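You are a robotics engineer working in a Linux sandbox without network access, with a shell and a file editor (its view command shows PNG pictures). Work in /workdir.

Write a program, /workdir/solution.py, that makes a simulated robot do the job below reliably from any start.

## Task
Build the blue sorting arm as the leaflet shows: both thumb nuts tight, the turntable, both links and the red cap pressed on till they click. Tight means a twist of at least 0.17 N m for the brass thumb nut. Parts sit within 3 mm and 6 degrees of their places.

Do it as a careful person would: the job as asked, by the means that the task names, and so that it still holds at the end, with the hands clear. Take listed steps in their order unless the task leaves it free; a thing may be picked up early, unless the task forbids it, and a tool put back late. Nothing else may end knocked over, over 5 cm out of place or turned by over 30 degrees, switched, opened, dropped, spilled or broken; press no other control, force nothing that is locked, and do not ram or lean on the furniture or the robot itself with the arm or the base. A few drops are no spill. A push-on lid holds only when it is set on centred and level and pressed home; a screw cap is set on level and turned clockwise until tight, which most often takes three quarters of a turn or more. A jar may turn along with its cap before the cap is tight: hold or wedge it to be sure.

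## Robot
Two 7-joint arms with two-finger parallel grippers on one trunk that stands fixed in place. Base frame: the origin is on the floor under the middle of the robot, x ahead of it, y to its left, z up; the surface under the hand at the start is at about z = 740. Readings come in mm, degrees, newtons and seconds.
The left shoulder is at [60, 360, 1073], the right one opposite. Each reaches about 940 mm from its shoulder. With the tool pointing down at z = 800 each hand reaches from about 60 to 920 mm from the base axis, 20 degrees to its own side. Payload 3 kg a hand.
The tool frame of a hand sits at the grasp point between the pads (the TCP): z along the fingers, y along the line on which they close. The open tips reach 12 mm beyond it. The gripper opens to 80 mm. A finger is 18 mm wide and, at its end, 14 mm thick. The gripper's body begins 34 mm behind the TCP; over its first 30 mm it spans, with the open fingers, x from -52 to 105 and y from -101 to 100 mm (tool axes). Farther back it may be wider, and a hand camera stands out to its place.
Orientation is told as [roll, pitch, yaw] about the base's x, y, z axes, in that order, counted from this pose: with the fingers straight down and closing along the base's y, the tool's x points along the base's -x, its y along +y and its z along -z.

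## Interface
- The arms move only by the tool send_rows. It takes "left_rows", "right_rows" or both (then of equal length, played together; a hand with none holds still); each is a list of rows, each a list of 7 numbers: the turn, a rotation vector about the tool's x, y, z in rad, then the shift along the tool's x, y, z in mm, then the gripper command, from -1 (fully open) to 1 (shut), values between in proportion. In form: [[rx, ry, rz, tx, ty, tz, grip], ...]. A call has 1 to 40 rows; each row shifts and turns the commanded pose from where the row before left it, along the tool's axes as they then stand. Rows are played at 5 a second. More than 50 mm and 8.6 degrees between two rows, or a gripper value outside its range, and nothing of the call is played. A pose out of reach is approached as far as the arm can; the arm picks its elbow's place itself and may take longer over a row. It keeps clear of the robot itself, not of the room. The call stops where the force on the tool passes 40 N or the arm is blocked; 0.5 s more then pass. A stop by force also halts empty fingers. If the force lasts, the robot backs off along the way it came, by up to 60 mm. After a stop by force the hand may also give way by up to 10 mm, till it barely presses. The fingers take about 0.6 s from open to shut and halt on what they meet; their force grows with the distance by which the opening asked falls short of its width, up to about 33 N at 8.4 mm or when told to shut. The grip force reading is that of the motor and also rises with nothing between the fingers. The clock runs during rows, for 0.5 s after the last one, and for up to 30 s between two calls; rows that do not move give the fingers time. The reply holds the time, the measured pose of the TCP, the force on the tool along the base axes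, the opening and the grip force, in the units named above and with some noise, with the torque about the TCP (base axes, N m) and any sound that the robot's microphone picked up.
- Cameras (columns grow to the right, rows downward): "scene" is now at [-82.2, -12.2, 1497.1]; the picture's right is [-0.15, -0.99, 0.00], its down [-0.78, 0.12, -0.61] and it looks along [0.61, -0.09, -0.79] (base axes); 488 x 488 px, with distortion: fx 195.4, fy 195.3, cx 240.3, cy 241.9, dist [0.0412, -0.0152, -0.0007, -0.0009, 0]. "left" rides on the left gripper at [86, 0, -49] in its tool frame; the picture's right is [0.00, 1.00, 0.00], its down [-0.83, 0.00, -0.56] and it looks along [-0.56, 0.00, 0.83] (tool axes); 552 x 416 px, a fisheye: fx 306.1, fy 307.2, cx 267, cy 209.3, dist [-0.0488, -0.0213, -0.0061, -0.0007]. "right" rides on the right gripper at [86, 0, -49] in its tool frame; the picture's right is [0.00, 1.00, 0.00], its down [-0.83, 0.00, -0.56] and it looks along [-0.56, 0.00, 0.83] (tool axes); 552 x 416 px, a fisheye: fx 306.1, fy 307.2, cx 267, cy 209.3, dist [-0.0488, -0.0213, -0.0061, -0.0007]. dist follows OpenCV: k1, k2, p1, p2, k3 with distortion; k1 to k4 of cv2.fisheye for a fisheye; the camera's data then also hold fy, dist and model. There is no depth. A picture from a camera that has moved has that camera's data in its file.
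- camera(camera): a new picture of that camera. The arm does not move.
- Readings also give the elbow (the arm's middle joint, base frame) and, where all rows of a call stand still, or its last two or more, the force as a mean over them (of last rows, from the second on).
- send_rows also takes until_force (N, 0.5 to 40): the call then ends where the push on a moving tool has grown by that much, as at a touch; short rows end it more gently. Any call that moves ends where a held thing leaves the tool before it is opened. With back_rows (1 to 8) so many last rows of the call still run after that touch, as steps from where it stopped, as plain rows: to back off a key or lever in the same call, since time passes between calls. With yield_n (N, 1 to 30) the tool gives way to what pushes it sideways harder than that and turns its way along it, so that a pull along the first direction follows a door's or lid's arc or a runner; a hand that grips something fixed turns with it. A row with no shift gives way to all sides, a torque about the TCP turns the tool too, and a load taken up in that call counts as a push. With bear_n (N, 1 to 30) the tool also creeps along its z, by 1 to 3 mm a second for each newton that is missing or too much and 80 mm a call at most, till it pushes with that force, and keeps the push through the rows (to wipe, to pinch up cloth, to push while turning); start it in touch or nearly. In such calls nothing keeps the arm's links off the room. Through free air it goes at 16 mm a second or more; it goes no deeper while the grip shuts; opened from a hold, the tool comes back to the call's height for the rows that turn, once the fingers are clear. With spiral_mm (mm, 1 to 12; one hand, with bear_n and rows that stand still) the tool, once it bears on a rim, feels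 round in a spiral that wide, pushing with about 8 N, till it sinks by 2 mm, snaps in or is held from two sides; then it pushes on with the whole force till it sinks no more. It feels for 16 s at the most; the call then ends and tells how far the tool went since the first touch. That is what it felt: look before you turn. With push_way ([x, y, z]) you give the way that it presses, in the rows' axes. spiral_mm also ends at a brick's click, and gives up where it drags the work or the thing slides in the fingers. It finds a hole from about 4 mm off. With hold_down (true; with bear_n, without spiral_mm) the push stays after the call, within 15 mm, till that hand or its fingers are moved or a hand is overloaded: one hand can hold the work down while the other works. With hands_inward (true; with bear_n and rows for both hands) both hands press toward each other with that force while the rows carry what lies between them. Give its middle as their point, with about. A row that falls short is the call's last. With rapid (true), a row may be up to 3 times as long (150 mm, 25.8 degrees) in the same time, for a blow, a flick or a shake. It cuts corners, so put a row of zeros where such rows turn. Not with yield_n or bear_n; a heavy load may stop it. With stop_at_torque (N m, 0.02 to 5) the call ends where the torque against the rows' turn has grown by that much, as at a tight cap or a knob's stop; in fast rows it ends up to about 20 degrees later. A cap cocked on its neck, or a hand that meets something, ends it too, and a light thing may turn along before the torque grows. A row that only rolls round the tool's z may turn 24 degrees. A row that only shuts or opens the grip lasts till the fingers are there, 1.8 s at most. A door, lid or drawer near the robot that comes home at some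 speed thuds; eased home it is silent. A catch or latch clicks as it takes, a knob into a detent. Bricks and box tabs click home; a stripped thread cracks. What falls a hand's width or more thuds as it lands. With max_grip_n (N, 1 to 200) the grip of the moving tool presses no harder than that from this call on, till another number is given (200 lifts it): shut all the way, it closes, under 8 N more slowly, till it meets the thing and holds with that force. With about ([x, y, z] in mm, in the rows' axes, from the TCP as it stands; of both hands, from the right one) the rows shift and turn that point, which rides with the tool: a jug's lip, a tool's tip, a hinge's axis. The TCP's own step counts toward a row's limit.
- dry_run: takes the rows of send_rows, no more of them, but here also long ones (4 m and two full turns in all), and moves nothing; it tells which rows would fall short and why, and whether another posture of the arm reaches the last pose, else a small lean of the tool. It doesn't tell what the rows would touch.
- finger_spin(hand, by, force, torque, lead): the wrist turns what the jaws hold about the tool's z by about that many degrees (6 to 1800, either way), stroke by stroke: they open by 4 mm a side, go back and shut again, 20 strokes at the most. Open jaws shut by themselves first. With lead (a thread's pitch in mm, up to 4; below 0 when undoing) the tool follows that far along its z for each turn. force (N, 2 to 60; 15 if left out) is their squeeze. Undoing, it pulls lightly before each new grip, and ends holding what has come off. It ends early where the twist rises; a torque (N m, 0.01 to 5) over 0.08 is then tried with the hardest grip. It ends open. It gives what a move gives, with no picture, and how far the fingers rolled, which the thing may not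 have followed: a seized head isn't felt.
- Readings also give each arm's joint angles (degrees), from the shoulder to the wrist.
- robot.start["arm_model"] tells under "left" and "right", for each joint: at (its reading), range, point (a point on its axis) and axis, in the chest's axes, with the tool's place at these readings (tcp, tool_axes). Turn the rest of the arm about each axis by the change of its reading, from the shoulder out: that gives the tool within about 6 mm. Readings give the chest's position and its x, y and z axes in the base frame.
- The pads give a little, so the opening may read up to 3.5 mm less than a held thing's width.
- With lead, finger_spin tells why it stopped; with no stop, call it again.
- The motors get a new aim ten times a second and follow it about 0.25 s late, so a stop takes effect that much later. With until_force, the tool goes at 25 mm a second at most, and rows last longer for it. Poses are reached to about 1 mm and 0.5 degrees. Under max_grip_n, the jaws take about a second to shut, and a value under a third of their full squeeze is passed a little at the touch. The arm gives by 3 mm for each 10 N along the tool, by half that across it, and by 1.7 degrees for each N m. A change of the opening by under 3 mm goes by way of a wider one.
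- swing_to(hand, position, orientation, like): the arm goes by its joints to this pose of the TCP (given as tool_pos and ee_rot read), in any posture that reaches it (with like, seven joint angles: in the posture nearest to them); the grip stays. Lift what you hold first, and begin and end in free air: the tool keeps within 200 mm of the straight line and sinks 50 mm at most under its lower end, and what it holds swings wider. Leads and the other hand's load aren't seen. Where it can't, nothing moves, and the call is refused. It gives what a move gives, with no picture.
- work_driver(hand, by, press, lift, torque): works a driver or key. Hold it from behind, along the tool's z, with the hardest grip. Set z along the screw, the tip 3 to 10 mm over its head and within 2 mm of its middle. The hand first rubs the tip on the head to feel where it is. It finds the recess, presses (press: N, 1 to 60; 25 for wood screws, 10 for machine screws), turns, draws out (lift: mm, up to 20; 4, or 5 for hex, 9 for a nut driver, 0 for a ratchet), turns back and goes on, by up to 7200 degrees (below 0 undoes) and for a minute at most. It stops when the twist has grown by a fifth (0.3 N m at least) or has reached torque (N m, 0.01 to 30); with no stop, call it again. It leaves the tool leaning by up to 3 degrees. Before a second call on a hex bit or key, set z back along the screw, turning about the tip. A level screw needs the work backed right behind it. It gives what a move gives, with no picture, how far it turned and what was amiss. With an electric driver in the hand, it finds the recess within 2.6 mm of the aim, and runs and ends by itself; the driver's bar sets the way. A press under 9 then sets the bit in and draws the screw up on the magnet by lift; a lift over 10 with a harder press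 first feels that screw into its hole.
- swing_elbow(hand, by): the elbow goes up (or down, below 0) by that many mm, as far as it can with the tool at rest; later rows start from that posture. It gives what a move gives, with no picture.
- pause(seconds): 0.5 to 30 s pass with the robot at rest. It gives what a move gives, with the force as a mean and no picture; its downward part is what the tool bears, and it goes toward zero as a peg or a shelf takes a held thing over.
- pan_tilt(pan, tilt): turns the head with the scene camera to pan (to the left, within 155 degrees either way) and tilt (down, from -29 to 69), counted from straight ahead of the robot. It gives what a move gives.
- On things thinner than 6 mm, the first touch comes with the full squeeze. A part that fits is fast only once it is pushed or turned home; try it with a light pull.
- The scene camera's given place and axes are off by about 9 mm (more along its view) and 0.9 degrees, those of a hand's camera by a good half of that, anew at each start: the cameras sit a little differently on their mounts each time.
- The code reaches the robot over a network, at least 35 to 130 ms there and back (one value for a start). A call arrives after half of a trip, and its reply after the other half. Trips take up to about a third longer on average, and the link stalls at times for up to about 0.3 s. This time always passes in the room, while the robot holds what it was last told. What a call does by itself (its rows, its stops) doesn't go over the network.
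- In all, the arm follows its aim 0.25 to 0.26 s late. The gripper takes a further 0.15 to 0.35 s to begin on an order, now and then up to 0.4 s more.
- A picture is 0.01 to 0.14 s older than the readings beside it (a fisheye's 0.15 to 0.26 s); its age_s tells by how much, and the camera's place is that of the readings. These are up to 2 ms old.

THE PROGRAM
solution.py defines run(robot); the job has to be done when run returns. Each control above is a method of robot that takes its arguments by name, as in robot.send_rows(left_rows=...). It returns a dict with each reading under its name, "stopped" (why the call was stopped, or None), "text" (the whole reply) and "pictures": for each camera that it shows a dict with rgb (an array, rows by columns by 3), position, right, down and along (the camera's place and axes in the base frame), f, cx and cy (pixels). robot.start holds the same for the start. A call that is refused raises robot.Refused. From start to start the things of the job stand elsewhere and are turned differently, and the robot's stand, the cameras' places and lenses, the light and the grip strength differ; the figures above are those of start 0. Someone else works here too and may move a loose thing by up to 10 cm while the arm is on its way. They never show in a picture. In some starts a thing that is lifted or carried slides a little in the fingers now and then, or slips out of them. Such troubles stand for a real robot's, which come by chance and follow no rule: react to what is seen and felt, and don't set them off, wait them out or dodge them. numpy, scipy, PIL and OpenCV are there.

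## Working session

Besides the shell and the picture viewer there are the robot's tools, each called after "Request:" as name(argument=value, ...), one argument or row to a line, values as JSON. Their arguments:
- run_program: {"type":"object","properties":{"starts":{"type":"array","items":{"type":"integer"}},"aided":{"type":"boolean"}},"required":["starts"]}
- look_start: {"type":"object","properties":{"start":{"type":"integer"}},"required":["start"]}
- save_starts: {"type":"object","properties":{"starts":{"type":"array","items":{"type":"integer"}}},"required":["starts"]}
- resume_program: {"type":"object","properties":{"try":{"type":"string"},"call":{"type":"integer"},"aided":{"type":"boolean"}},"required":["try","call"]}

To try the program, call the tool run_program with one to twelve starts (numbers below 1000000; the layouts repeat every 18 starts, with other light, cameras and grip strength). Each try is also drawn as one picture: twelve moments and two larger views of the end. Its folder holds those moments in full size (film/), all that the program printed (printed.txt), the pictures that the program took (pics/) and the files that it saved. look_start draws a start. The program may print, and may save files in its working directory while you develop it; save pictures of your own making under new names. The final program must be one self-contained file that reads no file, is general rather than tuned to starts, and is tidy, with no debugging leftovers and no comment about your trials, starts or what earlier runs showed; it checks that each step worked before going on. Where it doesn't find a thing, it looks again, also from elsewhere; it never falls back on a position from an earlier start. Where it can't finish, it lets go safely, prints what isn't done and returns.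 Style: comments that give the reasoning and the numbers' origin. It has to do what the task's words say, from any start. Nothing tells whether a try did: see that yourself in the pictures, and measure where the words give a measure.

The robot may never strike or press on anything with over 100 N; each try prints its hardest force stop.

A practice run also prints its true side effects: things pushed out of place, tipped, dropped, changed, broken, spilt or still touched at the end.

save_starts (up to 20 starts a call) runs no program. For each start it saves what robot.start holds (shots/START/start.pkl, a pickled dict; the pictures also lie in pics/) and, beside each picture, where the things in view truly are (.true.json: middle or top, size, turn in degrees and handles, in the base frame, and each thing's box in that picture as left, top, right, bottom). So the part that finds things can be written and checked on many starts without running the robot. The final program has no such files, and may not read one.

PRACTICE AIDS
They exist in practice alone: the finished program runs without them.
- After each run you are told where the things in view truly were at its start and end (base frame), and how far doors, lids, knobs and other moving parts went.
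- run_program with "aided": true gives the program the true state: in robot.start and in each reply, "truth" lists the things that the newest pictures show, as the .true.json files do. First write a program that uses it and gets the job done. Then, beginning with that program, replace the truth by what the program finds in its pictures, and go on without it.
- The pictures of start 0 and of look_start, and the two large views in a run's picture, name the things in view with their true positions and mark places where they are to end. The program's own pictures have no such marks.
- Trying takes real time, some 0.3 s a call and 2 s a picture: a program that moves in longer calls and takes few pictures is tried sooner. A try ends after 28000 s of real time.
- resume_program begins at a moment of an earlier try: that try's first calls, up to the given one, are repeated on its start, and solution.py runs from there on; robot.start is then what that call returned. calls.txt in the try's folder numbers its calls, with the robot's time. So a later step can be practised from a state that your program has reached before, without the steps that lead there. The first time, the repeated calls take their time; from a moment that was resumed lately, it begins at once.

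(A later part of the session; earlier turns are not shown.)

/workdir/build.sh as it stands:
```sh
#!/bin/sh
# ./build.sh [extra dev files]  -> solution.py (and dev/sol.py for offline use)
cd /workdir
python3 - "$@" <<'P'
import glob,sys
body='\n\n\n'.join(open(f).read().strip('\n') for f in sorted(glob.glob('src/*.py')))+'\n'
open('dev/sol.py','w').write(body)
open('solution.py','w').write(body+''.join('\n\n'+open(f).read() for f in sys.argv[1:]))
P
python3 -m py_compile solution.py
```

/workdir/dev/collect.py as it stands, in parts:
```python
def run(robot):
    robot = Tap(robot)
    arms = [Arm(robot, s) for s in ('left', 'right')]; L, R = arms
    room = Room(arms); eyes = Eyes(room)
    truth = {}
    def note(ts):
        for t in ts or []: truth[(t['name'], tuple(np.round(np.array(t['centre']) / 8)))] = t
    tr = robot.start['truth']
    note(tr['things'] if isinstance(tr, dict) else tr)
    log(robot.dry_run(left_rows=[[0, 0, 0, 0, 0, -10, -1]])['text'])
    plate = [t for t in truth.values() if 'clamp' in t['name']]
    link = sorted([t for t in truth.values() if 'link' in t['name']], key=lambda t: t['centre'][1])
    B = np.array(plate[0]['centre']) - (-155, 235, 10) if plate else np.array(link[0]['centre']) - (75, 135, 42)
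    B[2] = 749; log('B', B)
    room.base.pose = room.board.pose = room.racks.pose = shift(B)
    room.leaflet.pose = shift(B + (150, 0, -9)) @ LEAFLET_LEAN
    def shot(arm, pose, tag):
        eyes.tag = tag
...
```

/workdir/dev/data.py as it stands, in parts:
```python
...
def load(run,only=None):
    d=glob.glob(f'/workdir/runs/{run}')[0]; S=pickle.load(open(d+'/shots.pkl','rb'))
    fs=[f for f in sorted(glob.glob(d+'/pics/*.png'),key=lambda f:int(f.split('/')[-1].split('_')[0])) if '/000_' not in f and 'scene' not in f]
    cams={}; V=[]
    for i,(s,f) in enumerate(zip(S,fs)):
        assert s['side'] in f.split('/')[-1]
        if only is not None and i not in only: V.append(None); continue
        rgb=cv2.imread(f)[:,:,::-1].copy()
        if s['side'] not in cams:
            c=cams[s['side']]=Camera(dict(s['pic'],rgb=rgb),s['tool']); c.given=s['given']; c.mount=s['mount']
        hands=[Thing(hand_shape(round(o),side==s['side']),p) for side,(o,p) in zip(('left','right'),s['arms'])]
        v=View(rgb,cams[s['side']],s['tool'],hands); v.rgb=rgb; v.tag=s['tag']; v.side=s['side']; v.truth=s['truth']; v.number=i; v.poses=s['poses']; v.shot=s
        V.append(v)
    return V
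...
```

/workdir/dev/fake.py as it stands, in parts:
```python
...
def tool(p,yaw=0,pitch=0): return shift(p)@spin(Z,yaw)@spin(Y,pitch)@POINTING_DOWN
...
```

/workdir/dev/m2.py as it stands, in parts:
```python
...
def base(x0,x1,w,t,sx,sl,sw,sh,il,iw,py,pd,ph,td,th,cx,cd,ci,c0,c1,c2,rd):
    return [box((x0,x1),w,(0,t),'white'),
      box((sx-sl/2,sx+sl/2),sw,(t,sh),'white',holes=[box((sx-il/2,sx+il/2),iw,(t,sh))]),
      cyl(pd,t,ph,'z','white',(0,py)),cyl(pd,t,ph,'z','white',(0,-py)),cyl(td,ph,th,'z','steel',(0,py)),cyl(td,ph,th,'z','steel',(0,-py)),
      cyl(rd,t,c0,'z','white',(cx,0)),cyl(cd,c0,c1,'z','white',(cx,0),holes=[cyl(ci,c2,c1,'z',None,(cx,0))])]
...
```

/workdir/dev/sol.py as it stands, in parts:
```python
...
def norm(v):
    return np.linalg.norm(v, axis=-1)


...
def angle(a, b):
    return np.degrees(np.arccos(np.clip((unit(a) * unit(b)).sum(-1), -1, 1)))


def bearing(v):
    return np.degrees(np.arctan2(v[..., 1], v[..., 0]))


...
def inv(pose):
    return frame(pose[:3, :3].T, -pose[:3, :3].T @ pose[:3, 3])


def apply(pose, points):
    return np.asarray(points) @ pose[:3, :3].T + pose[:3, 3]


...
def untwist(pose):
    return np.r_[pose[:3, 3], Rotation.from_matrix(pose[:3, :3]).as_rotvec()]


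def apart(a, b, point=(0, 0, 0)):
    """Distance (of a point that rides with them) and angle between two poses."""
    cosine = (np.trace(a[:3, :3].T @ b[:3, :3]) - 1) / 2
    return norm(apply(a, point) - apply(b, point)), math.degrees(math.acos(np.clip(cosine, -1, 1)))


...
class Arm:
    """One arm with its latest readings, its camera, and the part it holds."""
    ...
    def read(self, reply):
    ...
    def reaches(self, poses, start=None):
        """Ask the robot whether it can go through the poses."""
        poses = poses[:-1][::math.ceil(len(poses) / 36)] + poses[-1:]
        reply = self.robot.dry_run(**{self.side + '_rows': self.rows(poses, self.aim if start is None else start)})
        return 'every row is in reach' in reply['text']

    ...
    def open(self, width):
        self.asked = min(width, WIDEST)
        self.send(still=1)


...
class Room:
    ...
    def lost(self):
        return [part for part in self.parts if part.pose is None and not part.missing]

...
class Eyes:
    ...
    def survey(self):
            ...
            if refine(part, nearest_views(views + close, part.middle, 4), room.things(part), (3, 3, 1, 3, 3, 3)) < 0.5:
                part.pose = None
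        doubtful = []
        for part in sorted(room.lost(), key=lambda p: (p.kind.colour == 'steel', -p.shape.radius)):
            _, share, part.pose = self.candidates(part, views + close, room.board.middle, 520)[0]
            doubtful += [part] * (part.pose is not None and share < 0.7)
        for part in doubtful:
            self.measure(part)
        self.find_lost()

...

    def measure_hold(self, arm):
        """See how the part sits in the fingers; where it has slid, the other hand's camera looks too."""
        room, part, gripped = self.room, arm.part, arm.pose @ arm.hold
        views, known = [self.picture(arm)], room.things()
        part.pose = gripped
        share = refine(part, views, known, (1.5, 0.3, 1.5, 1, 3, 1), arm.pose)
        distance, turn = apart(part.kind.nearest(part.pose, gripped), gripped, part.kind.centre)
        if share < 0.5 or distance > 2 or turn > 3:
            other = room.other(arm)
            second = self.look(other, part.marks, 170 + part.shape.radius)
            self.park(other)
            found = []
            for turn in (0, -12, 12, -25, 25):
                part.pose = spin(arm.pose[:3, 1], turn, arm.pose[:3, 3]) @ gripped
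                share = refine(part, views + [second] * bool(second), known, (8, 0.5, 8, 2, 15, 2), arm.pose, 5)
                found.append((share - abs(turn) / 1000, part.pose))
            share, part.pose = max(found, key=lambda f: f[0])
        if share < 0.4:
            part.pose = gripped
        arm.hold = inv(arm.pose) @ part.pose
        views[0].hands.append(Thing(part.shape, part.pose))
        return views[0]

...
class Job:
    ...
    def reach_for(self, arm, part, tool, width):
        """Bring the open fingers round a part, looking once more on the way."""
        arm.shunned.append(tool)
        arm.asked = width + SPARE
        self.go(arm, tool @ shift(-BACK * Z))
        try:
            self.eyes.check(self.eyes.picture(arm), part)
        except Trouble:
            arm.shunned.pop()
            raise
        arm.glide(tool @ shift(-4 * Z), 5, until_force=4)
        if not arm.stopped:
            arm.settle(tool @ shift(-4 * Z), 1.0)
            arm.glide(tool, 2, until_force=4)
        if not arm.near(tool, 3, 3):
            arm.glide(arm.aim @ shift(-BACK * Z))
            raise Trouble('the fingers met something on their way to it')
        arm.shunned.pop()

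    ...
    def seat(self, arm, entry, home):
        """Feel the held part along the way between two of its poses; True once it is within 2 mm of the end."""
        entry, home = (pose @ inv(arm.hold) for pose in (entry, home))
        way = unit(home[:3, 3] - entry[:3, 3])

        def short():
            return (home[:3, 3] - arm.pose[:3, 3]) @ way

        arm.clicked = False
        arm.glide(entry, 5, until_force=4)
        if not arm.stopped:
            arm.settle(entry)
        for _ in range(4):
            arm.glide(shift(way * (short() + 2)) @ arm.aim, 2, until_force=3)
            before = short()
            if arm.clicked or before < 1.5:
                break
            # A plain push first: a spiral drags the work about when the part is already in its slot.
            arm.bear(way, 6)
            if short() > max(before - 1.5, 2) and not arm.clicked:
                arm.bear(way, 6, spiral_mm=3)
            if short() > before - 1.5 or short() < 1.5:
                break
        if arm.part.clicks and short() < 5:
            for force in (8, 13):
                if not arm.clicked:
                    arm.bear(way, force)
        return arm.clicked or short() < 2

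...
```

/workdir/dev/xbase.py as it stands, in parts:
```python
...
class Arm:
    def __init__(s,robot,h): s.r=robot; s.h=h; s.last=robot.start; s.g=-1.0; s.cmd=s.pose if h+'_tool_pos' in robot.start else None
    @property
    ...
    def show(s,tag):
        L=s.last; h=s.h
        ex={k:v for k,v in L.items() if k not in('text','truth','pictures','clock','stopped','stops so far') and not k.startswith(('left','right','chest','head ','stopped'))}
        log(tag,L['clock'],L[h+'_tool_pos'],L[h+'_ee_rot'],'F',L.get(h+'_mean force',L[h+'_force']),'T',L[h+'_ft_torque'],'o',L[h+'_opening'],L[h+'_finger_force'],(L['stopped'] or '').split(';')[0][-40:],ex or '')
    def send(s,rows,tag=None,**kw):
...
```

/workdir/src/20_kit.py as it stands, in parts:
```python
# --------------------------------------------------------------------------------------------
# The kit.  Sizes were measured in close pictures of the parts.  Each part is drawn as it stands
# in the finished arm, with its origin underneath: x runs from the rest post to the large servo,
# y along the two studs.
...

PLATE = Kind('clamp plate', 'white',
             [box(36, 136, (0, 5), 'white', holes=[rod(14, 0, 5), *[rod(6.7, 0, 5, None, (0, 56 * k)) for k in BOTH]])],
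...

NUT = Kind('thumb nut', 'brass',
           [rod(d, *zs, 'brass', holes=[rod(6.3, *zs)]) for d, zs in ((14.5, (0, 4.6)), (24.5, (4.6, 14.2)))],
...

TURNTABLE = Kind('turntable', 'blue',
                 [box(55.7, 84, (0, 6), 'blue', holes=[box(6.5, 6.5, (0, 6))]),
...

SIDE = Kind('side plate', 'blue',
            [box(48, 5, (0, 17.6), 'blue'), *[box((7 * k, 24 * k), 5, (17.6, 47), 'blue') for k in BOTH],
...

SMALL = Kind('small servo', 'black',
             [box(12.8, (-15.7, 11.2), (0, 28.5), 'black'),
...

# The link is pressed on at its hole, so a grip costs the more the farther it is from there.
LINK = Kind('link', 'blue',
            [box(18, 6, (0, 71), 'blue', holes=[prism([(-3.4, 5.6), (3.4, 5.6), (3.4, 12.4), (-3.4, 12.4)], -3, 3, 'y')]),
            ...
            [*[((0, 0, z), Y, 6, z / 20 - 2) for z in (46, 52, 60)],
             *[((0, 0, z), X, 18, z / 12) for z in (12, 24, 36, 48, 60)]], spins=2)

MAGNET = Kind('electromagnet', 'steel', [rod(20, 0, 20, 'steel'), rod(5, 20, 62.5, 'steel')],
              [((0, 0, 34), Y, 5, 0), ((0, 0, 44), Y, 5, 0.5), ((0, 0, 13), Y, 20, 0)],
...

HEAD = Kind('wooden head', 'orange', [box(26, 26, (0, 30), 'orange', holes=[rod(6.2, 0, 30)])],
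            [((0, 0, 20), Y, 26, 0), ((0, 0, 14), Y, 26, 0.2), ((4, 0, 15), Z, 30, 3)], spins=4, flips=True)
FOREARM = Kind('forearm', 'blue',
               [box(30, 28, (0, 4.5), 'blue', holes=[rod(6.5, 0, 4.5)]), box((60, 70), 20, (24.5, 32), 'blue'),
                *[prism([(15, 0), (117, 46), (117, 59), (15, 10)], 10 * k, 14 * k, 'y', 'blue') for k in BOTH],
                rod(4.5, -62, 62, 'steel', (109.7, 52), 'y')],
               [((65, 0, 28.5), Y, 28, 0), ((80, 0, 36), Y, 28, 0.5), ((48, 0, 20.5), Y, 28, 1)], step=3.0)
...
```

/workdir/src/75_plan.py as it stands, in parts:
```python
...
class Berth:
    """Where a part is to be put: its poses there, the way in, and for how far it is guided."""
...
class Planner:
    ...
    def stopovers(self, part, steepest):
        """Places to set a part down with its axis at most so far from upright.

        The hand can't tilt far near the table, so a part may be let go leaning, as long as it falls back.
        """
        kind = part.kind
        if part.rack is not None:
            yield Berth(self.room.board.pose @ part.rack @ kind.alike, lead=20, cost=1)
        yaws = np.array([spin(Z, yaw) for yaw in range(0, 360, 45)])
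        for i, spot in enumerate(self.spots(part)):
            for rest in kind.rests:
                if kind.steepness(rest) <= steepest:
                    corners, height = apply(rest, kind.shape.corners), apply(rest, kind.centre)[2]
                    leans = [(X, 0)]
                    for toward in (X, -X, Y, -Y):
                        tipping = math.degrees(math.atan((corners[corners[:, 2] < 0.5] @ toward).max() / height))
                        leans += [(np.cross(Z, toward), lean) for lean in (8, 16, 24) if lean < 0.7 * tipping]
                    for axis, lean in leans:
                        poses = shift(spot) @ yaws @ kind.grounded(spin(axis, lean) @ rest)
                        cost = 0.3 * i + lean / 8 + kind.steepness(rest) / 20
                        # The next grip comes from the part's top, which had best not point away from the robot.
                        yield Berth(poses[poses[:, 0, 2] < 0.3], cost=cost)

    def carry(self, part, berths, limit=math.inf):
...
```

```bash
cd /workdir && python3 - <<'P'
p='src/75_plan.py'; s=open(p).read()
s=s.replace('''                        # The next grip comes from the part's top, which had best not point away from the robot.
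                        yield Berth(poses[poses[:, 0, 2] < 0.3], cost=cost)
''','''                        # The next grip leans toward the part's top; the wrist does that best sideways.
                        yield Berth(poses[abs(poses[:, 0, 2]) < 0.52], cost=cost)
''').replace("range(0, 360, 45)","range(0, 360, 30)")
open(p,'w').write(s)
P
cat > dev/log.py <<'P'
# ---- dev tail: logging and saving of views
import pickle, time, os, traceback, builtins
LOG = open('log.txt', 'w')
CLOCK = [0.0]; TRUTH = [None]
np.set_printoptions(suppress=True, linewidth=200, precision=1)
def log(*a):
    builtins.print(f'[{CLOCK[0]:6.1f}]', *a, file=LOG, flush=True)
def print(*a):
    log('PRINT', *a); builtins.print(*a)
def p6(T):
    return None if T is None else np.r_[T[:3, 3], Rotation.from_matrix(T[:3, :3]).as_euler('xyz', degrees=True)].round(1)
def d6(T):
    return untwist(T) * np.repeat([1, 180 / math.pi], 3)
SHOTS = []
class Tap:
    def __init__(s, r): s.r = r; s.start = r.start; s.Refused = r.Refused; s.last = None; s.n = 0
    def __getattr__(s, k):
        f = getattr(s.r, k)
        def g(**kw):
            s.n += 1
            out = f(**kw)
            if k == 'camera': s.last = out
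            CLOCK[0] = out.get('clock', CLOCK[0])
            if out.get('truth'): TRUTH[0] = out['truth']
            side = kw.get('hand') or ('left' if 'left_rows' in kw else 'right')
            opts = {a: b for a, b in kw.items() if a in ('until_force', 'bear_n', 'spiral_mm', 'yield_n', 'by')}
            if k != 'dry_run' and k != 'camera' and (out.get('stopped') or out.get('heard') or 'bear_n' in opts or 'by' in opts):
                log(f'      #{s.n}', opts, np.array(out[side + '_tool_pos']), 'F', np.array(out[side + '_force']), 'o', out[side + '_opening'],
                    str(out.get('stopped') or '').replace('the force on the tool changed by as much as was asked', 'touch')[:70].split(';')[0], 'HEARD ' + str(out['heard']) if out.get('heard') else '',
                    out.get('fingers rolled', ''))
            if k == 'dry_run' and 'every row' not in out['text']: log('      dry', out['text'][:150])
            return out
        return g
WORDS = {'large servo': 'large servo', 'clamp plate': 'clamp', 'thumb nut': 'nut', 'turntable': 'turntable', 'side plate': 'side', 'small servo': 'small', 'bridge': 'bridge', 'link': 'link', 'electromagnet': 'electro', 'wooden head': 'head', 'forearm': 'forearm', 'red cap': 'cap'}
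def true(part, pose=None):
    pose = part.pose if pose is None else pose
    ts = [t for t in TRUTH[0] or [] if WORDS[part.kind.name] in t['name']]
    if not ts or pose is None: return ''
    m = apply(pose, part.shape.middle); t = min(ts, key=lambda t: norm(m - t['centre']))
    return f"err {m - t['centre']} tilt {angle(pose[:3, 2], Z):.0f}/{t['tilt']} yaw {bearing(pose[:3, 0]):.0f}/{t['yaw'] + 90:.0f}"
def wrap(cls, name, before=None, after=None):
    f = getattr(cls, name)
    def g(self, *a, **k):
        if before: before(self, *a, **k)
        out = f(self, *a, **k)
        if after: after(out, self, *a, **k)
        return out
    setattr(cls, name, g)
def shot(v, self, arm):
    r = arm.robot.last; v.number = len(SHOTS)
    SHOTS.append(dict(side=arm.side, call=arm.robot.n, tool=arm.pose, given=arm.camera.given, mount=arm.camera.mount, truth=r.get('truth'), tag=traceback.extract_stack()[-3].name + '/' + traceback.extract_stack()[-5].name,
                      pic={k: x for k, x in r['pictures'][arm.side].items() if k != 'rgb'}, arms=[(a.opening, a.pose) for a in self.room.arms], holds=[a.part and a.hold for a in self.room.arms],
                      poses=[t.pose for t in (self.room.base, self.room.board, self.room.racks, self.room.leaflet, *self.room.parts)]))
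    pickle.dump(SHOTS, open('shots.pkl', 'wb'))
wrap(Eyes, 'picture', None, shot)
SHARES = []
_refine = refine
def refine(*a, **k):
    SHARES.append(_refine(*a, **k)); return SHARES[-1]
def surveyed(out, self):
    log('base', p6(self.room.base.pose), 'leaflet', p6(inv(self.room.base.pose) @ self.room.leaflet.pose))
    for p in self.room.parts:
        if p.rack is None or p.pose is None or p.kind is FOREARM: log('  ', p.name, p6(p.pose))
wrap(Eyes, 'survey', None, surveyed)
wrap(Eyes, 'measure', None, lambda out, s, p: log(f'  measure v{len(SHOTS) - 1}', p.name, out, f'{SHARES[-1]:.2f}', p6(p.pose), true(p)))
wrap(Eyes, 'verify', None, lambda out, s, p, raised=0: log(f'  verify v{len(SHOTS) - 1}', out, f'{SHARES[-1]:.2f}', p.pose is not None and d6(inv(s.room.base.pose @ p.place) @ p.pose), true(p), 'base', p6(s.room.base.pose)[[0, 1, 5]]))
H = [None]
wrap(Eyes, 'measure_hold', lambda s, a: H.__setitem__(0, a.hold), lambda out, s, a: log(f'  hold v{len(SHOTS) - 1}', f'{SHARES[-1]:.2f}', 'change', np.r_[apply(a.hold, a.part.kind.centre) - apply(H[0], a.part.kind.centre), d6(a.hold @ inv(H[0]))[3:]], true(a.part)))
wrap(Eyes, 'find_lost', lambda s: s.room.lost() and log('  find', [(p.name, p.last_seen) for p in s.room.lost()]))
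wrap(Job, 'build', lambda s, p: log('==', p.name))
wrap(Job, 'take', lambda s, a, p, tool, pose, w: log('  take', a.side, 'w', w, 'tcp', (inv(pose) @ tool)[:3, 3], 'tilt %.0f yaw %.0f' % (angle(tool[:3, 2], -Z), bearing(-tool[:3, 0]))),
     lambda out, s, a, p, tool, pose, w: log('  taken o', a.opening, 'miss', d6(a.hold @ inv(inv(tool) @ pose))))
S = [None]
def seat0(s, a, entry, home): S[0] = home; log('  seat at', p6(home), 'tilt %.0f' % angle(a.pose[:3, 2], -Z))
wrap(Job, 'seat', seat0, lambda out, s, a, entry, home: log('  seated', out, 'click' if a.clicked else '', d6(inv(home) @ a.pose @ a.hold)))
_play = Arm.play
def play(self, poses, **options):
    _play(self, poses, **options)
    d = apart(self.pose, self.aim)
    if not options and (d[0] > 8 or d[1] > 4) and len(poses) < 40: log('      lag', self.side, len(poses), np.round(d, 1), np.degrees(self.joints).round())
Arm.play = play
_run = run
def run(robot):
    try: _run(Tap(robot))
    except Exception:
        log(traceback.format_exc()); builtins.print(traceback.format_exc()[-600:])
    log('end, cpu', round(time.process_time()), 'pictures', len(SHOTS))
P
./build.sh dev/log.py
```

```text
(no output)
```

Request:
run_program(
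  starts=[19,20,26],
  aided=true,
)

```text
start 19: the program ran to its end; ended at 58 s after 48 calls; force stops 0; side effects: none; picture: runs/018_start19/film.png
truly, at the start (base frame, mm): large servo middle [436.0, -96.0, 773.0], turned -95.0 degrees; white clamp plate middle [465.0, 140.0, 759.0], turned -90.0 degrees; blue side plate middle [680.0, 205.0, 778.0], turned -90.0 degrees; small servo middle [600.0, 198.0, 763.0], turned -180.0 degrees; blue side plate middle [680.0, 150.0, 778.0], turned -90.0 degrees; small servo middle [600.0, 117.0, 763.0], turned 0.0 degrees; blue bridge middle [431.0, -347.0, 757.0], turned -101.0 degrees; round electromagnet middle [399.0, -251.0, 772.0], turned 156.0 degrees; wooden magnet head middle [535.0, -386.0, 764.0], turned 70.0 degrees; blue forearm middle [651.0, -330.0, 786.0], turned -90.0 degrees; brass thumb nut middle [583.0, 30.0, 756.0], turned 5.0 degrees; brass thumb nut middle [469.0, 16.0, 756.0], turned 94.0 degrees; blue turntable middle [470.0, -240.0, 759.0], turned -90.0 degrees; blue forked link middle [695.0, 90.0, 791.0], turned -180.0 degrees; blue forked link middle [695.0, 40.0, 791.0], turned 0.0 degrees; red end cap middle [542.0, 21.0, 756.0], turned -162.0 degrees
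truly, at the end (base frame, mm): large servo middle [436.0, -96.0, 773.0], turned -95.0 degrees; white clamp plate middle [465.0, 140.0, 759.0], turned -90.0 degrees; blue side plate middle [680.0, 205.0, 778.0], turned -90.0 degrees; small servo middle [600.0, 198.0, 763.0], turned -180.0 degrees; blue side plate middle [680.0, 150.0, 778.0], turned -90.0 degrees; small servo middle [600.0, 117.0, 763.0], turned 0.0 degrees; blue bridge middle [431.0, -347.0, 757.0], turned -101.0 degrees; round electromagnet middle [399.0, -251.0, 772.0], turned 156.0 degrees; wooden magnet head middle [535.0, -386.0, 764.0], turned 70.0 degrees; blue forearm middle [651.0, -330.0, 786.0], turned -90.0 degrees; brass thumb nut middle [583.0, 30.0, 756.0], turned 5.0 degrees; brass thumb nut middle [469.0, 16.0, 756.0], turned 94.0 degrees; blue turntable middle [470.0, -240.0, 759.0], turned -90.0 degrees; blue forked link middle [695.0, 90.0, 791.0], turned -180.0 degrees; blue forked link middle [695.0, 40.0, 791.0], turned 0.0 degrees; red end cap middle [542.0, 21.0, 756.0], turned -162.0 degrees
Traceback (most recent call last):
  File "solution.py", line 2083, in run
    try: _run(Tap(robot))
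         ~~~~^^^^^^^^^^^^
  File "solution.py", line 1989, in run
    job.eyes.survey()
    ~~~~~~~~~~~~~~~^^
  File "solution.py", line 2044, in g
    out = f(self, *a, **k)
  File "solution.py", line 1425, in survey
    doubtful += [part] * (part.pose is not None and share < 0.7)
                ~~~~~~~^~~~~~~~~~~~~~~~~~~~~~~~~~~~~~~~~~~~~~~~~
TypeError: can't multiply sequence by non-int of type 'numpy.bool'

start 20: the program ran to its end; ended at 54 s after 47 calls; force stops 0; side effects: none; picture: runs/018_start20/film.png
truly, at the start (base frame, mm): large servo middle [522.0, -126.0, 773.0], turned 90.0 degrees; white clamp plate middle [465.0, 240.0, 759.0], turned -90.0 degrees; blue side plate middle [680.0, 305.0, 778.0], turned -90.0 degrees; small servo middle [600.0, 298.0, 763.0], turned -180.0 degrees; blue side plate middle [680.0, 250.0, 778.0], turned -90.0 degrees; small servo middle [600.0, 217.0, 763.0], turned 0.0 degrees; blue bridge middle [510.0, -329.0, 757.0], turned 90.0 degrees; round electromagnet middle [391.0, -273.0, 772.0], turned -121.0 degrees; wooden magnet head middle [431.0, -349.0, 760.0], turned -144.0 degrees; blue forearm middle [651.0, -230.0, 786.0], turned -90.0 degrees; brass thumb nut middle [539.0, 195.0, 756.0], turned -167.0 degrees; brass thumb nut middle [421.0, 45.0, 756.0], turned -177.0 degrees; blue turntable middle [446.0, -31.0, 759.0], turned -94.0 degrees; blue forked link middle [695.0, 190.0, 791.0], turned -180.0 degrees; blue forked link middle [695.0, 140.0, 791.0], turned 0.0 degrees; red end cap middle [442.0, -187.0, 756.0], turned -16.0 degrees
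truly, at the end (base frame, mm): large servo middle [522.0, -126.0, 773.0], turned 90.0 degrees; white clamp plate middle [465.0, 240.0, 759.0], turned -90.0 degrees; blue side plate middle [680.0, 305.0, 778.0], turned -90.0 degrees; small servo middle [600.0, 298.0, 763.0], turned -180.0 degrees; blue side plate middle [680.0, 250.0, 778.0], turned -90.0 degrees; small servo middle [600.0, 217.0, 763.0], turned 0.0 degrees; blue bridge middle [510.0, -329.0, 757.0], turned 90.0 degrees; round electromagnet middle [391.0, -273.0, 772.0], turned -121.0 degrees; wooden magnet head middle [431.0, -349.0, 760.0], turned -144.0 degrees; blue forearm middle [651.0, -230.0, 786.0], turned -90.0 degrees; brass thumb nut middle [539.0, 195.0, 756.0], turned -167.0 degrees; brass thumb nut middle [421.0, 45.0, 756.0], turned -177.0 degrees; blue turntable middle [446.0, -31.0, 759.0], turned -94.0 degrees; blue forked link middle [695.0, 190.0, 791.0], turned -180.0 degrees; blue forked link middle [695.0, 140.0, 791.0], turned 0.0 degrees; red end cap middle [442.0, -187.0, 756.0], turned -16.0 degrees
Traceback (most recent call last):
  File "solution.py", line 2083, in run
    try: _run(Tap(robot))
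         ~~~~^^^^^^^^^^^^
  File "solution.py", line 1989, in run
    job.eyes.survey()
    ~~~~~~~~~~~~~~~^^
  File "solution.py", line 2044, in g
    out = f(self, *a, **k)
  File "solution.py", line 1425, in survey
    doubtful += [part] * (part.pose is not None and share < 0.7)
                ~~~~~~~^~~~~~~~~~~~~~~~~~~~~~~~~~~~~~~~~~~~~~~~~
TypeError: can't multiply sequence by non-int of type 'numpy.bool'

start 26: the program ran to its end; ended at 53 s after 45 calls; force stops 0; side effects: none; picture: runs/018_start26/film.png
truly, at the start (base frame, mm): large servo middle [541.0, 148.0, 773.0], turned 48.0 degrees; white clamp plate middle [465.0, 190.0, 759.0], turned -90.0 degrees; blue side plate middle [680.0, 255.0, 778.0], turned -90.0 degrees; small servo middle [600.0, 248.0, 763.0], turned -180.0 degrees; blue side plate middle [680.0, 200.0, 778.0], turned -90.0 degrees; small servo middle [600.0, 167.0, 763.0], turned 0.0 degrees; blue bridge middle [472.0, -340.0, 757.0], turned 105.0 degrees; round electromagnet middle [443.0, -174.0, 780.0], turned -117.0 degrees; wooden magnet head middle [393.0, 6.0, 755.0], turned 49.0 degrees; blue forearm middle [651.0, -280.0, 786.0], turned -90.0 degrees; brass thumb nut middle [422.0, 255.0, 756.0], turned 179.0 degrees; brass thumb nut middle [728.0, -8.0, 756.0], turned -141.0 degrees; blue turntable middle [460.0, -233.0, 759.0], turned -6.0 degrees; blue forked link middle [695.0, 140.0, 791.0], turned -180.0 degrees; blue forked link middle [695.0, 90.0, 791.0], turned 0.0 degrees; red end cap middle [443.0, -13.0, 756.0], turned 140.0 degrees
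truly, at the end (base frame, mm): large servo middle [541.0, 148.0, 773.0], turned 48.0 degrees; white clamp plate middle [465.0, 190.0, 759.0], turned -90.0 degrees; blue side plate middle [680.0, 255.0, 778.0], turned -90.0 degrees; small servo middle [600.0, 248.0, 763.0], turned -180.0 degrees; blue side plate middle [680.0, 200.0, 778.0], turned -90.0 degrees; small servo middle [600.0, 167.0, 763.0], turned 0.0 degrees; blue bridge middle [472.0, -340.0, 757.0], turned 105.0 degrees; round electromagnet middle [443.0, -174.0, 780.0], turned -117.0 degrees; wooden magnet head middle [393.0, 6.0, 755.0], turned 49.0 degrees; blue forearm middle [651.0, -280.0, 786.0], turned -90.0 degrees; brass thumb nut middle [422.0, 255.0, 756.0], turned 179.0 degrees; brass thumb nut middle [728.0, -8.0, 756.0], turned -141.0 degrees; blue turntable middle [460.0, -233.0, 759.0], turned -6.0 degrees; blue forked link middle [695.0, 140.0, 791.0], turned -180.0 degrees; blue forked link middle [695.0, 90.0, 791.0], turned 0.0 degrees; red end cap middle [443.0, -13.0, 756.0], turned 140.0 degrees
Traceback (most recent call last):
  File "solution.py", line 2083, in run
    try: _run(Tap(robot))
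         ~~~~^^^^^^^^^^^^
  File "solution.py", line 1989, in run
    job.eyes.survey()
    ~~~~~~~~~~~~~~~^^
  File "solution.py", line 2044, in g
    out = f(self, *a, **k)
  File "solution.py", line 1425, in survey
    doubtful += [part] * (part.pose is not None and share < 0.7)
                ~~~~~~~^~~~~~~~~~~~~~~~~~~~~~~~~~~~~~~~~~~~~~~~~
TypeError: can't multiply sequence by non-int of type 'numpy.bool'
```

```bash
cd /workdir && python3 - <<'P'
p='src/60_eyes.py'; s=open(p).read()
s=s.replace("            doubtful += [part] * (part.pose is not None and share < 0.7)\n","            if part.pose is not None and share < 0.7:\n                doubtful.append(part)\n")
open(p,'w').write(s)
p='src/20_kit.py'; s=open(p).read()
s=s.replace("for z in (12, 24, 36, 48, 60)]], spins=2)","for z in (12, 24, 36, 48, 60)]])")
s=s.replace("# The link is pressed on at its hole, so a grip costs the more the farther it is from there.","# The link is pressed on at its hole, so a grip costs the more the farther it is from there.\n# It looks the same from both sides, but keeps facing the way it was laid out.")
open(p,'w').write(s)
P
./build.sh dev/log.py; python3 -m pyflakes solution.py 2>/dev/null | head; cat runs/018_start19/log.txt | head -5
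```

```text
[  57.8] Traceback (most recent call last):
  File "solution.py", line 2083, in run
    try: _run(Tap(robot))
         ~~~~^^^^^^^^^^^^
  File "solution.py", line 1989, in run
```

Request:
run_program(
  starts=[19],
  aided=true,
)

```text
start 19: the program ran to its end; ended at 1395 s after 707 calls; force stops 0; side effects: none; picture: runs/019_start19/film.png
truly, at the start (base frame, mm): large servo middle [436.0, -96.0, 773.0], turned -95.0 degrees; white clamp plate middle [465.0, 140.0, 759.0], turned -90.0 degrees; blue side plate middle [680.0, 205.0, 778.0], turned -90.0 degrees; small servo middle [600.0, 198.0, 763.0], turned -180.0 degrees; blue side plate middle [680.0, 150.0, 778.0], turned -90.0 degrees; small servo middle [600.0, 117.0, 763.0], turned 0.0 degrees; blue bridge middle [431.0, -347.0, 757.0], turned -101.0 degrees; round electromagnet middle [399.0, -251.0, 772.0], turned 156.0 degrees; wooden magnet head middle [535.0, -386.0, 764.0], turned 70.0 degrees; blue forearm middle [651.0, -330.0, 786.0], turned -90.0 degrees; brass thumb nut middle [583.0, 30.0, 756.0], turned 5.0 degrees; brass thumb nut middle [469.0, 16.0, 756.0], turned 94.0 degrees; blue turntable middle [470.0, -240.0, 759.0], turned -90.0 degrees; blue forked link middle [695.0, 90.0, 791.0], turned -180.0 degrees; blue forked link middle [695.0, 40.0, 791.0], turned 0.0 degrees; red end cap middle [542.0, 21.0, 756.0], turned -162.0 degrees
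truly, at the end (base frame, mm): large servo middle [629.0, -94.0, 781.0], turned -89.0 degrees; white clamp plate middle [619.0, -93.0, 796.0], turned -89.0 degrees; blue side plate middle [619.0, -62.0, 834.0], turned -90.0 degrees; small servo middle [619.0, -59.0, 837.0], turned -180.0 degrees; blue side plate middle [620.0, -126.0, 834.0], turned -89.0 degrees; small servo middle [620.0, -129.0, 837.0], turned 1.0 degrees; blue bridge middle [619.0, -94.0, 861.0], turned -90.0 degrees; round electromagnet middle [509.0, -95.0, 840.0], turned 175.0 degrees; wooden magnet head middle [509.0, -96.0, 843.0], turned 91.0 degrees; blue forearm middle [560.0, -95.0, 887.0], turned -89.0 degrees; brass thumb nut middle [619.0, -38.0, 805.0], turned -53.0 degrees; brass thumb nut middle [619.0, -150.0, 805.0], turned 66.0 degrees; blue turntable middle [619.0, -94.0, 809.0], turned -89.0 degrees; blue forked link middle [618.0, -42.0, 877.0], turned -180.0 degrees; blue forked link middle [620.0, -146.0, 877.0], turned 1.0 degrees; red end cap middle [509.0, -95.0, 871.0], turned -81.0 degrees
The sorting arm is built.
```

```bash
cd /workdir
cut -c1-170 runs/019_start19/log.txt | grep -v "^\[.*\]    [a-z]" | sed 's/  */ /g' | head -150
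```

```text
[ 64.0] base [619.7 -94.7 748.7 0. 0. 0.1] leaflet [183.7 -2.8 -9. 0. 30. -5.2]
[ 64.0] == large servo
[ 98.5] measure v14 large servo True 0.69 [426.2 -94.6 748.5 0. -0. -5.2] err [ 0.2 0.5 -0.8] tilt 0/0 yaw -5/-5
[ 98.5] take right w 20.0 tcp [10. 0. 32.] tilt 0 yaw -5
[ 123.0] taken o 19.3 miss [ 0.8 0. 0.5 -0. -0. -0. ]
[ 126.3] hold v16 0.71 change [-0.5 -0.1 -1. 0.4 -2.1 -0.3] err [ 1. -0.4 0. ] tilt 2/0 yaw 0/0
[ 126.3] seat at [619.7 -94.7 756.7 0. 0. 0.1] tilt 0
[ 131.9] #81 {'until_force': 3} [630.7 -94.7 801.8] F [-0.3 0. -0.8] o 19.3 stopped in row 3 (right hand): touch 
[ 133.3] #82 {'bear_n': 6} [630.9 -94.6 801.6] F [-0.4 0. 6.4] o 19.3 
[ 136.9] #83 {'bear_n': 6, 'spiral_mm': 3} [631.2 -94.8 789. ] F [-0.2 -1.2 0.1] o 19.3 stopped in row 4 (right hand): it sank and bears again, or is held fro 
[ 136.9] seated True [ 2.1 0.2 0.4 0.5 -2.6 0.2]
[ 151.4] verify v18 True 0.84 [ 1. 0.9 -0.6 1.4 -0.7 -0. ] err [-0.4 -0. -1.1] tilt 2/0 yaw 0/0 base [618.9 -94.3 0.2]
[ 151.4] == clamp plate
[ 166.8] measure v20 clamp plate True 0.93 [464.8 140.4 757.1 -0. 0. 0. ] err [-0.2 0.4 0.6] tilt 0/0 yaw 0/0
[ 166.8] take left w 36.0 tcp [ 0. 0. 14.] tilt 0 yaw -90
[ 184.8] taken o 35.4 miss [-0.3 0. -0.5 -0. -0.3 -0. ]
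[ 188.6] hold v22 0.86 change [ 0. 0.1 -0.1 -0.3 -0.2 -0. ] err [0.2 0.8 0.2] tilt 0/0 yaw -0/0
[ 188.6] seat at [618.9 -94.3 792.6 0. -0. 0.2] tilt 0
[ 197.2] #124 {'until_force': 3} [619.1 -94.3 820.1] F [ 0.8 -0.1 -1.7] o 35.4 stopped in row 5 (left hand): touch 
[ 198.6] #125 {'bear_n': 6} [619.3 -94.5 812.2] F [ 2.5 -0.4 0.9] o 35.4 
[ 199.6] #126 {'until_force': 3} [619.4 -94.8 812.1] F [ 0.1 -0.3 -0.9] o 35.4 stopped in row 2 (left hand): touch 
[ 201.0] #127 {'bear_n': 6} [619.5 -94.9 809.8] F [-0.2 0.9 5.2] o 35.4 
[ 202.0] #128 {'until_force': 3} [619.5 -94.9 809.9] F [ 0.3 -0.3 0.2] o 35.4 stopped in row 2 (left hand): touch 
[ 203.4] #129 {'bear_n': 6} [619.3 -94.9 809.8] F [0.9 0.5 5.5] o 35.4 
[ 212.4] #130 {'bear_n': 6, 'spiral_mm': 3} [619.8 -93.4 806.3] F [ 0.4 -0.1 -0.2] o 35.4 stopped in row 4 (left hand): it sank and bears again, or is held from 
[ 212.4] seated True [ 0.9 0.5 0.4 -0.6 -0.1 0.5]
[ 224.3] verify v24 True 0.83 [ 0.1 0.8 0.2 -0. 0.4 0.3] err [-0.3 -0.1 -0.9] tilt 0/0 yaw 0/0 base [619.6 -94.9 0.1]
[ 224.3] == left thumb nut
[ 230.1] measure v26 left thumb nut True 0.68 [583.4 30.5 749.5 0. 1. 132.5] err [0.3 0.6 0.6] tilt 1/0 yaw 132/95
[ 230.1] take left w 24.5 tcp [-0. -0. 13.4] tilt 1 yaw -48
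[ 246.7] taken o 23.7 miss [ 0.7 -0. 0.5 -0. 0.2 0. ]
[ 249.5] hold v28 0.85 change [ 1. 0.1 0. 0.3 1.6 -0. ] err [0.7 1.5 0.7] tilt 1/1 yaw -90/52
[ 249.5] seat at [619.5 -38.9 803.5 0. 0. -89.9] tilt 0
[ 255.4] #163 {'until_force': 3} [618.6 -40.9 824.7] F [ 0.5 -0.7 0. ] o 23.7 stopped in row 4 (left hand): touch 
[ 256.8] #164 {'bear_n': 6} [618.8 -42.2 824.8] F [-1.9 0.5 5.2] o 23.7 
[ 261.4] #165 {'bear_n': 6, 'spiral_mm': 3} [619.6 -38.5 818.7] F [-0.4 0.2 -0.3] o 23.6 stopped in row 4 (left hand): it sank and bears again, or is held from 
[ 261.4] seated True [-1.9 0.3 1.2 0.2 -0.4 0.3]
[ 272.7] verify v30 True 0.81 [ 0.6 0.3 6.4 -1.2 -0.6 0. ] err [-0.2 -0.1 0. ] tilt 1/0 yaw 0/55 base [619.5 -94.4 0.2]
[ 351.1] #182 {'by': 1080} [619.6 -38.3 814.7] F [0.3 0. 0.4] o 37.8 1060.0
[ 415.0] #183 {'by': 1080} [619.3 -38. 813.7] F [-0.1 -0.4 0.5] o 36.0 900.0
[ 459.6] #184 {'by': 1080} [618.7 -38.3 813.7] F [ 0.3 0.5 -0.8] o 36.3 the twist at the wrist rose to the torque asked for 286.0
[ 468.1] verify v33 True 0.85 [ 0.5 0.3 -0.1 1.2 1.5 0. ] err [ 0.5 0.1 -0.4] tilt 2/0 yaw 0/37 base [619.4 -94. 0.4]
[ 468.1] == right thumb nut
[ 476.1] measure v35 right thumb nut True 0.81 [469. 16.4 748.5 0. 0. 160.5] err [ 0. 0.4 -0.4] tilt 0/0 yaw 160/184
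[ 476.1] take left w 24.5 tcp [-0. -0. 13.4] tilt 0 yaw -80
[ 494.1] taken o 24.0 miss [ 0.7 0. 0.1 -0. -0.1 -0. ]
[ 497.7] hold v37 0.87 change [ 1. 0. -0.9 -0. 0.6 0. ] err [0.1 1. 1. ] tilt 1/0 yaw 91/174
[ 497.7] seat at [ 619.7 -150. 803.5 -0.1 -0. 90.4] tilt 0
[ 505.9] #222 {'until_force': 3} [ 618.7 -152. 823.4] F [-0.4 1.1 0.2] o 24.0 stopped in row 4 (left hand): touch 
[ 507.3] #223 {'bear_n': 6} [ 618.9 -152. 823.4] F [-2.2 0.6 5.3] o 24.0 
[ 510.6] #224 {'bear_n': 6, 'spiral_mm': 3} [ 620. -150.2 817.4] F [-0.7 -0.3 0.6] o 24.0 stopped in row 4 (left hand): it sank and bears again, or is held from 
[ 510.6] seated True [ 1.4 -0.3 1.2 0.1 0. 0.2]
[ 527.2] verify v39 True 0.90 [ 0.4 -0.3 6.2 0.2 -0.6 0. ] err [ 0.1 -0.6 -0. ] tilt 1/0 yaw 1/174 base [619.4 -94.2 0.5]
[ 606.1] #248 {'by': 1080} [ 619.9 -149.5 816.5] F [-0.5 0. -0.1] o 36.1 1080.0
[ 669.0] #249 {'by': 1080} [ 620. -149.5 814.1] F [-0.9 -0.5 -1.1] o 36.1 890.0
[ 713.0] #250 {'by': 1080} [ 619.5 -149.3 814.2] F [0. 0.6 1.4] o 36.7 the twist at the wrist rose to the torque asked for 216.0
[ 720.4] verify v42 True 0.89 [ 0.3 0.1 -0. 0.3 -1.1 -0. ] err [ 0.8 -0.2 -0.3] tilt 1/0 yaw 0/156 base [619.4 -94.2 0.4]
[ 720.4] == turntable
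[ 726.1] measure v44 turntable True 0.82 [ 470.2 -240.1 748.6 0.2 -0.1 0.1] err [ 0.2 -0.1 -0.4] tilt 0/0 yaw 0/0
[ 726.1] take right w 56.0 tcp [ 0. 32. 18.] tilt 0 yaw 90
[ 741.7] taken o 55.2 miss [-0.3 -0. -0. 0. 0. -0. ]
[ 745.8] hold v46 0.74 change [ 0.3 -0.2 -0.7 0. -0.5 -0.1] err [-0.1 -1.1 0.4] tilt 2/2 yaw 0/0
[ 745.8] seat at [619.8 -93.8 798.2 1. -0.5 0.3] tilt 2
[ 751.8] #278 {'until_force': 3} [619.6 -62.1 819.7] F [-0.4 0.1 -1.3] o 55.2 stopped in row 5 (right hand): touch 
[ 753.2] #279 {'bear_n': 6} [619.4 -61.9 816.4] F [-4. -2.2 5.2] o 55.2 HEARD snap 
[ 753.2] seated True click [-0.2 0.1 0.9 -0.5 0.6 -0.1]
[ 766.9] verify v48 True 0.81 [ 0.7 0.1 0.4 0.2 -0. -0.6] err [ 0.8 0.1 -0.1] tilt 0/0 yaw -0/0 base [619.2 -93.9 0.4]
[ 766.9] == right side plate
[ 780.7] measure v50 right side plate True 0.70 [680.3 149.5 748.8 -1.7 -1.6 -0.1] err [-0.5 0.3 -0.4] tilt 2/0 yaw -0/0
[ 780.7] take left w 48.0 tcp [ 0. 0. 40.] tilt 2 yaw -90
[ 795.2] taken o 47.6 miss [ 0.8 -0. 0. -0. -0.1 -0. ]
[ 798.6] hold v52 0.72 change [ 0.3 -0.3 -0.6 1.5 0.4 0.2] err [-0.3 0.4 0.3] tilt 1/2 yaw -1/0
[ 798.6] seat at [ 619.6 -125.5 804.7 0.1 -0.1 -0.1] tilt 0
[ 805.8] #319 {'until_force': 3} [ 619.9 -126.7 856.6] F [-0.7 0.4 -1.1] o 47.6 stopped in row 4 (left hand): touch 
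[ 807.1] #320 {'bear_n': 6} [ 619.8 -126.3 849.9] F [-1.4 0. 0.3] o 47.6 
[ 808.7] #321 {'until_force': 3} [ 619.6 -126.4 844.7] F [ 0.4 -0.5 -0.3] o 47.6 stopped in row 5 (left hand): touch 
[ 808.7] seated True [ 0.1 -0.1 0.5 -0.3 0. 0. ]
[ 826.5] verify v54 True 0.72 [ 0.7 0.3 -0.2 -0.2 -0.2 -0.3] err [-0.6 -0.7 -0.9] tilt 0/0 yaw 0/0 base [618.7 -94.1 0.6]
[ 826.5] == left side plate
[ 837.9] measure v56 left side plate True 0.70 [680.8 204.7 748.6 -1.8 -1.6 0.1] err [-0. 0.6 -0.7] tilt 2/0 yaw 0/0
[ 837.9] take left w 48.0 tcp [ 0. 0. 38.] tilt 2 yaw -90
[ 851.9] taken o 47.5 miss [ 0.3 -0. 1.1 -0. -0. 0. ]
[ 855.1] hold v58 0.78 change [-0.3 -0.2 -1.7 1. 1.4 -0.2] err [0.3 0.1 0.5] tilt 1/1 yaw -180/0
[ 855.1] seat at [ 619.3 -61.7 804.4 0.6 0.2 -179.8] tilt 1
[ 864.3] #360 {'until_force': 3} [619.9 -61.7 848.3] F [-0.8 0.4 0. ] o 47.5 stopped in row 7 (left hand): touch 
[ 865.8] #361 {'bear_n': 6} [619.9 -61.8 843.2] F [-2.1 1.4 4.4] o 47.5 
[ 865.8] seated True [-0.7 0.7 1.3 -0.2 -0. 0. ]
[ 877.8] verify v60 True 0.72 [ 0.6 0.1 0.4 -0.2 1.1 -0.6] err [-0.3 0.2 -0.4] tilt 1/0 yaw -0/0 base [618.9 -94.1 0.4]
[ 877.8] == right small servo
[ 882.7] measure v62 right small servo True 0.81 [599.3 120.1 749.2 0.2 -0.1 179.9] err [-0.7 0.7 0.5] tilt 0/90 yaw 180/90
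[ 882.7] take left w 13.0 tcp [ 0. -17. 24.] tilt 0 yaw -90
[ 899.0] taken o 12.3 miss [-0.4 -0. 1.2 0. 0.2 -0. ]
[ 903.5] hold v64 0.83 change [ 0.8 0.1 -0.7 0.3 0.7 -0. ] err [0.1 0.4 0.9] tilt 1/90 yaw -180/91
[ 903.5] seat at [ 619.8 -125.8 822.3 0.6 0.2 179.9] tilt 1
[ 912.3] #392 {'until_force': 3} [ 619.4 -109.8 848. ] F [-0.1 1.4 1.6] o 12.3 stopped in row 24 (left hand): touch 
[ 912.3] seated True [ 0.3 1. 1.5 -0. -0.2 -0.2]
[ 929.0] verify v66 True 0.80 [-0.7 0.9 0.8 0.3 0.5 -0.2] err [0.2 0. 0.7] tilt 1/90 yaw -180/90 base [618.7 -94.6 0.4]
[ 929.0] == left small servo
[ 942.3] measure v68 left small servo True 0.83 [599.9 195.8 748.9 0. -0.4 -0.1] err [-0.2 0.2 0.1] tilt 0/90 yaw -0/-90
[ 942.3] take left w 13.0 tcp [ 0. -17. 24.] tilt 0 yaw -90
[ 956.7] taken o 12.2 miss [ 0.2 -0. -0.2 -0. 0. -0. ]
[ 960.7] hold v70 0.72 change [ 0.4 -0.1 -0.9 0.5 -0.6 -0.2] err [-0.6 0.9 1. ] tilt 1/90 yaw -0/270
[ 960.7] seat at [619.5 -62.3 823.1 0.1 0.1 0.1] tilt 1
[ 969.7] seated True [ 0.4 -0.1 0.7 0.3 -0.1 0.2]
[ 980.2] verify v72 True 0.80 [ 1.9 -0.2 0.7 -0.5 -0.1 0.7] err [0.2 0.4 0.6] tilt 1/90 yaw 1/270 base [618.8 -94. 0.4]
[ 980.2] == bridge
[ 990.3] measure v74 bridge True 0.79 [ 430.6 -347.1 749.1 0. 0.1 169.3] err [-0.4 -0.1 0.6] tilt 0/0 yaw 169/-11
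[ 990.3] take right w 10.0 tcp [ 0. 0. 20.] tilt 0 yaw 79
[1007.3] taken o 9.1 miss [-0.6 0. 0.8 -0. 0. -0. ]
[1011.1] hold v76 0.80 change [-0.1 -0.2 -0.1 0.1 -0.3 -0.1] err [ 0.2 -0.2 0.6] tilt 0/1 yaw 180/0
[1011.1] seat at [619.5 -93.9 851.7 0.7 0.3 180. ] tilt 1
[1017.0] #464 {'until_force': 3} [618.9 -94.4 873.6] F [ 0. -0.2 1.4] o 9.1 stopped in row 10 (right hand): touch 
[1017.0] seated True [ 0.4 0.1 1.2 -0. -0.2 0. ]
[1031.3] verify v78 True 0.77 [ 0.6 0. 0.6 -0.3 -0.1 -0.6] err [ 0.2 -0.2 -0.3] tilt 0/0 yaw -0/0 base [619. -94.2 0.4]
[1031.3] == right link
[1038.7] measure v80 right link True 0.82 [694.8 40.3 749.2 -0.3 -0.1 -0.1] err [-0.2 0.5 0.2] tilt 0/90 yaw -0/90
[1038.7] take left w 6.0 tcp [ 0. 0. 60.] tilt 0 yaw -0
[1063.1] taken o 5.7 miss [-0.5 0. 1.2 -0. 0.2 0. ]
[1066.9] hold v82 0.85 change [-0.3 0. -0.2 -0.1 0.3 0. ] err [0.6 0. 0.1] tilt 1/90 yaw 0/90
[1066.9] seat at [ 618.8 -145.5 836.3 -0. -0.6 0.4] tilt 1
[1072.4] #499 {'until_force': 3} [ 618.8 -145.6 897.8] F [ 0.3 -0.4 0.5] o 5.7 stopped in row 7 (left hand): touch 
[1073.8] #500 {'bear_n': 8} [ 618.1 -139.9 898.4] F [-0.3 -3.3 1.2] o 5.7 HEARD snap 
[1073.8] seated True click [ 0.8 5.1 1.1 -0.5 0.1 -0.3]
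[1089.1] verify v84 True 0.83 [ 0.9 -0.7 -0.2 1.1 -0.6 -0.1] err [ 0.3 -0.5 0.2] tilt 1/91 yaw 0/90 base [619. -94.3 0.4]
[1089.1] == left link
[1104.9] measure v86 left link True 0.81 [695.1 89.7 748.8 -0.1 0.1 0.1] err [ 0.2 -0.3 -0.2] tilt 0/90 yaw 0/-90
[1104.9] take left w 6.0 tcp [ 0. 0. 60.] tilt 0 yaw 0
[1125.7] taken o 5.4 miss [-0.5 0. 0.3 -0. 0. -0. ]
[1128.1] hold v88 0.86 change [ 0.6 0.1 -0.4 -0.2 0.4 0.1] err [-0.1 0.1 0.3] tilt 0/90 yaw 1/-89
[1128.1] seat at [619.3 -43.8 836. -0.5 -0.7 1.4] tilt 0
[1137.2] #538 {'until_force': 3} [617.2 -43.5 897.4] F [-0.5 -0.3 0.4] o 5.4 stopped in row 8 (left hand): touch 
[1138.6] #539 {'bear_n': 8} [617.9 -48.7 897.7] F [0.9 5.2 0.8] o 5.4 HEARD snap 
[1138.6] seated True click [-0.7 -4.5 1.7 0.8 0.1 -0.1]
[1154.4] verify v90 True 0.90 [ 0.7 1. 0.2 -0.7 -1.2 -0.4] err [-0.3 0.5 -0.2] tilt 1/91 yaw 0/-89 base [618.6 -94.2 0.5]
[1154.4] == electromagnet
[1172.7] measure v92 electromagnet True 0.74 [ 399.3 -251.1 740. 0. 0. -169.6] err [ 0.3 -0.1 -0.8] tilt 0/0 yaw -170/246
[1172.7] take left w 5.0 tcp [-0. 0. 36.] tilt 0 yaw -110
[1198.5] taken o 4.5 miss [-0.8 -0. -0. 0. -0.3 -0. ]
[1202.1] hold v94 0.82 change [ 0.1 0. -0.7 -0.2 0.3 0. ] err [-0.1 0.3 0.5] tilt 0/0 yaw -89/266
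[1202.1] seat at [508.5 -95.2 807.2 0.2 0.1 -89.5] tilt 0
[1208.5] #578 {'until_force': 3} [508.6 -94.1 844.3] F [ 0.8 -0.1 0.3] o 4.5 stopped in row 7 (left hand): touch 
[1209.9] #579 {'bear_n': 6} [508.8 -94.3 844.3] F [-0.9 1.1 3.9] o 4.5 
[1209.9] seated True [-0.3 0.3 1.8 -0.2 0.2 -0.4]
[1222.1] verify v96 True 0.78 [-0.3 -0.4 0.1 -1. 0.2 0. ] err [ 0.3 0. -1.4] tilt 1/0 yaw 0/266 base [619.7 -94.1 0.4]
[1222.1] == wooden head
[1237.0] measure v98 wooden head True 0.78 [ 535. -386.1 748.5 -0.4 0.1 70.4] err [-0.1 -0.1 -0.5] tilt 0/0 yaw 70/160
[1237.0] take right w 26.0 tcp [ 0. 0. 20.] tilt 0 yaw 70
[1250.4] taken o 25.9 miss [-0.6 -0. -0.1 0. 0.1 -0. ]
[1254.0] hold v100 0.95 change [-0.5 -0.1 -0.7 -0.2 -0.2 -0.2] err [-0. 0.3 -0.1] tilt 0/0 yaw -89/181
[1254.0] seat at [509.2 -95. 827.4 0.2 0.1 -89.6] tilt 0
```

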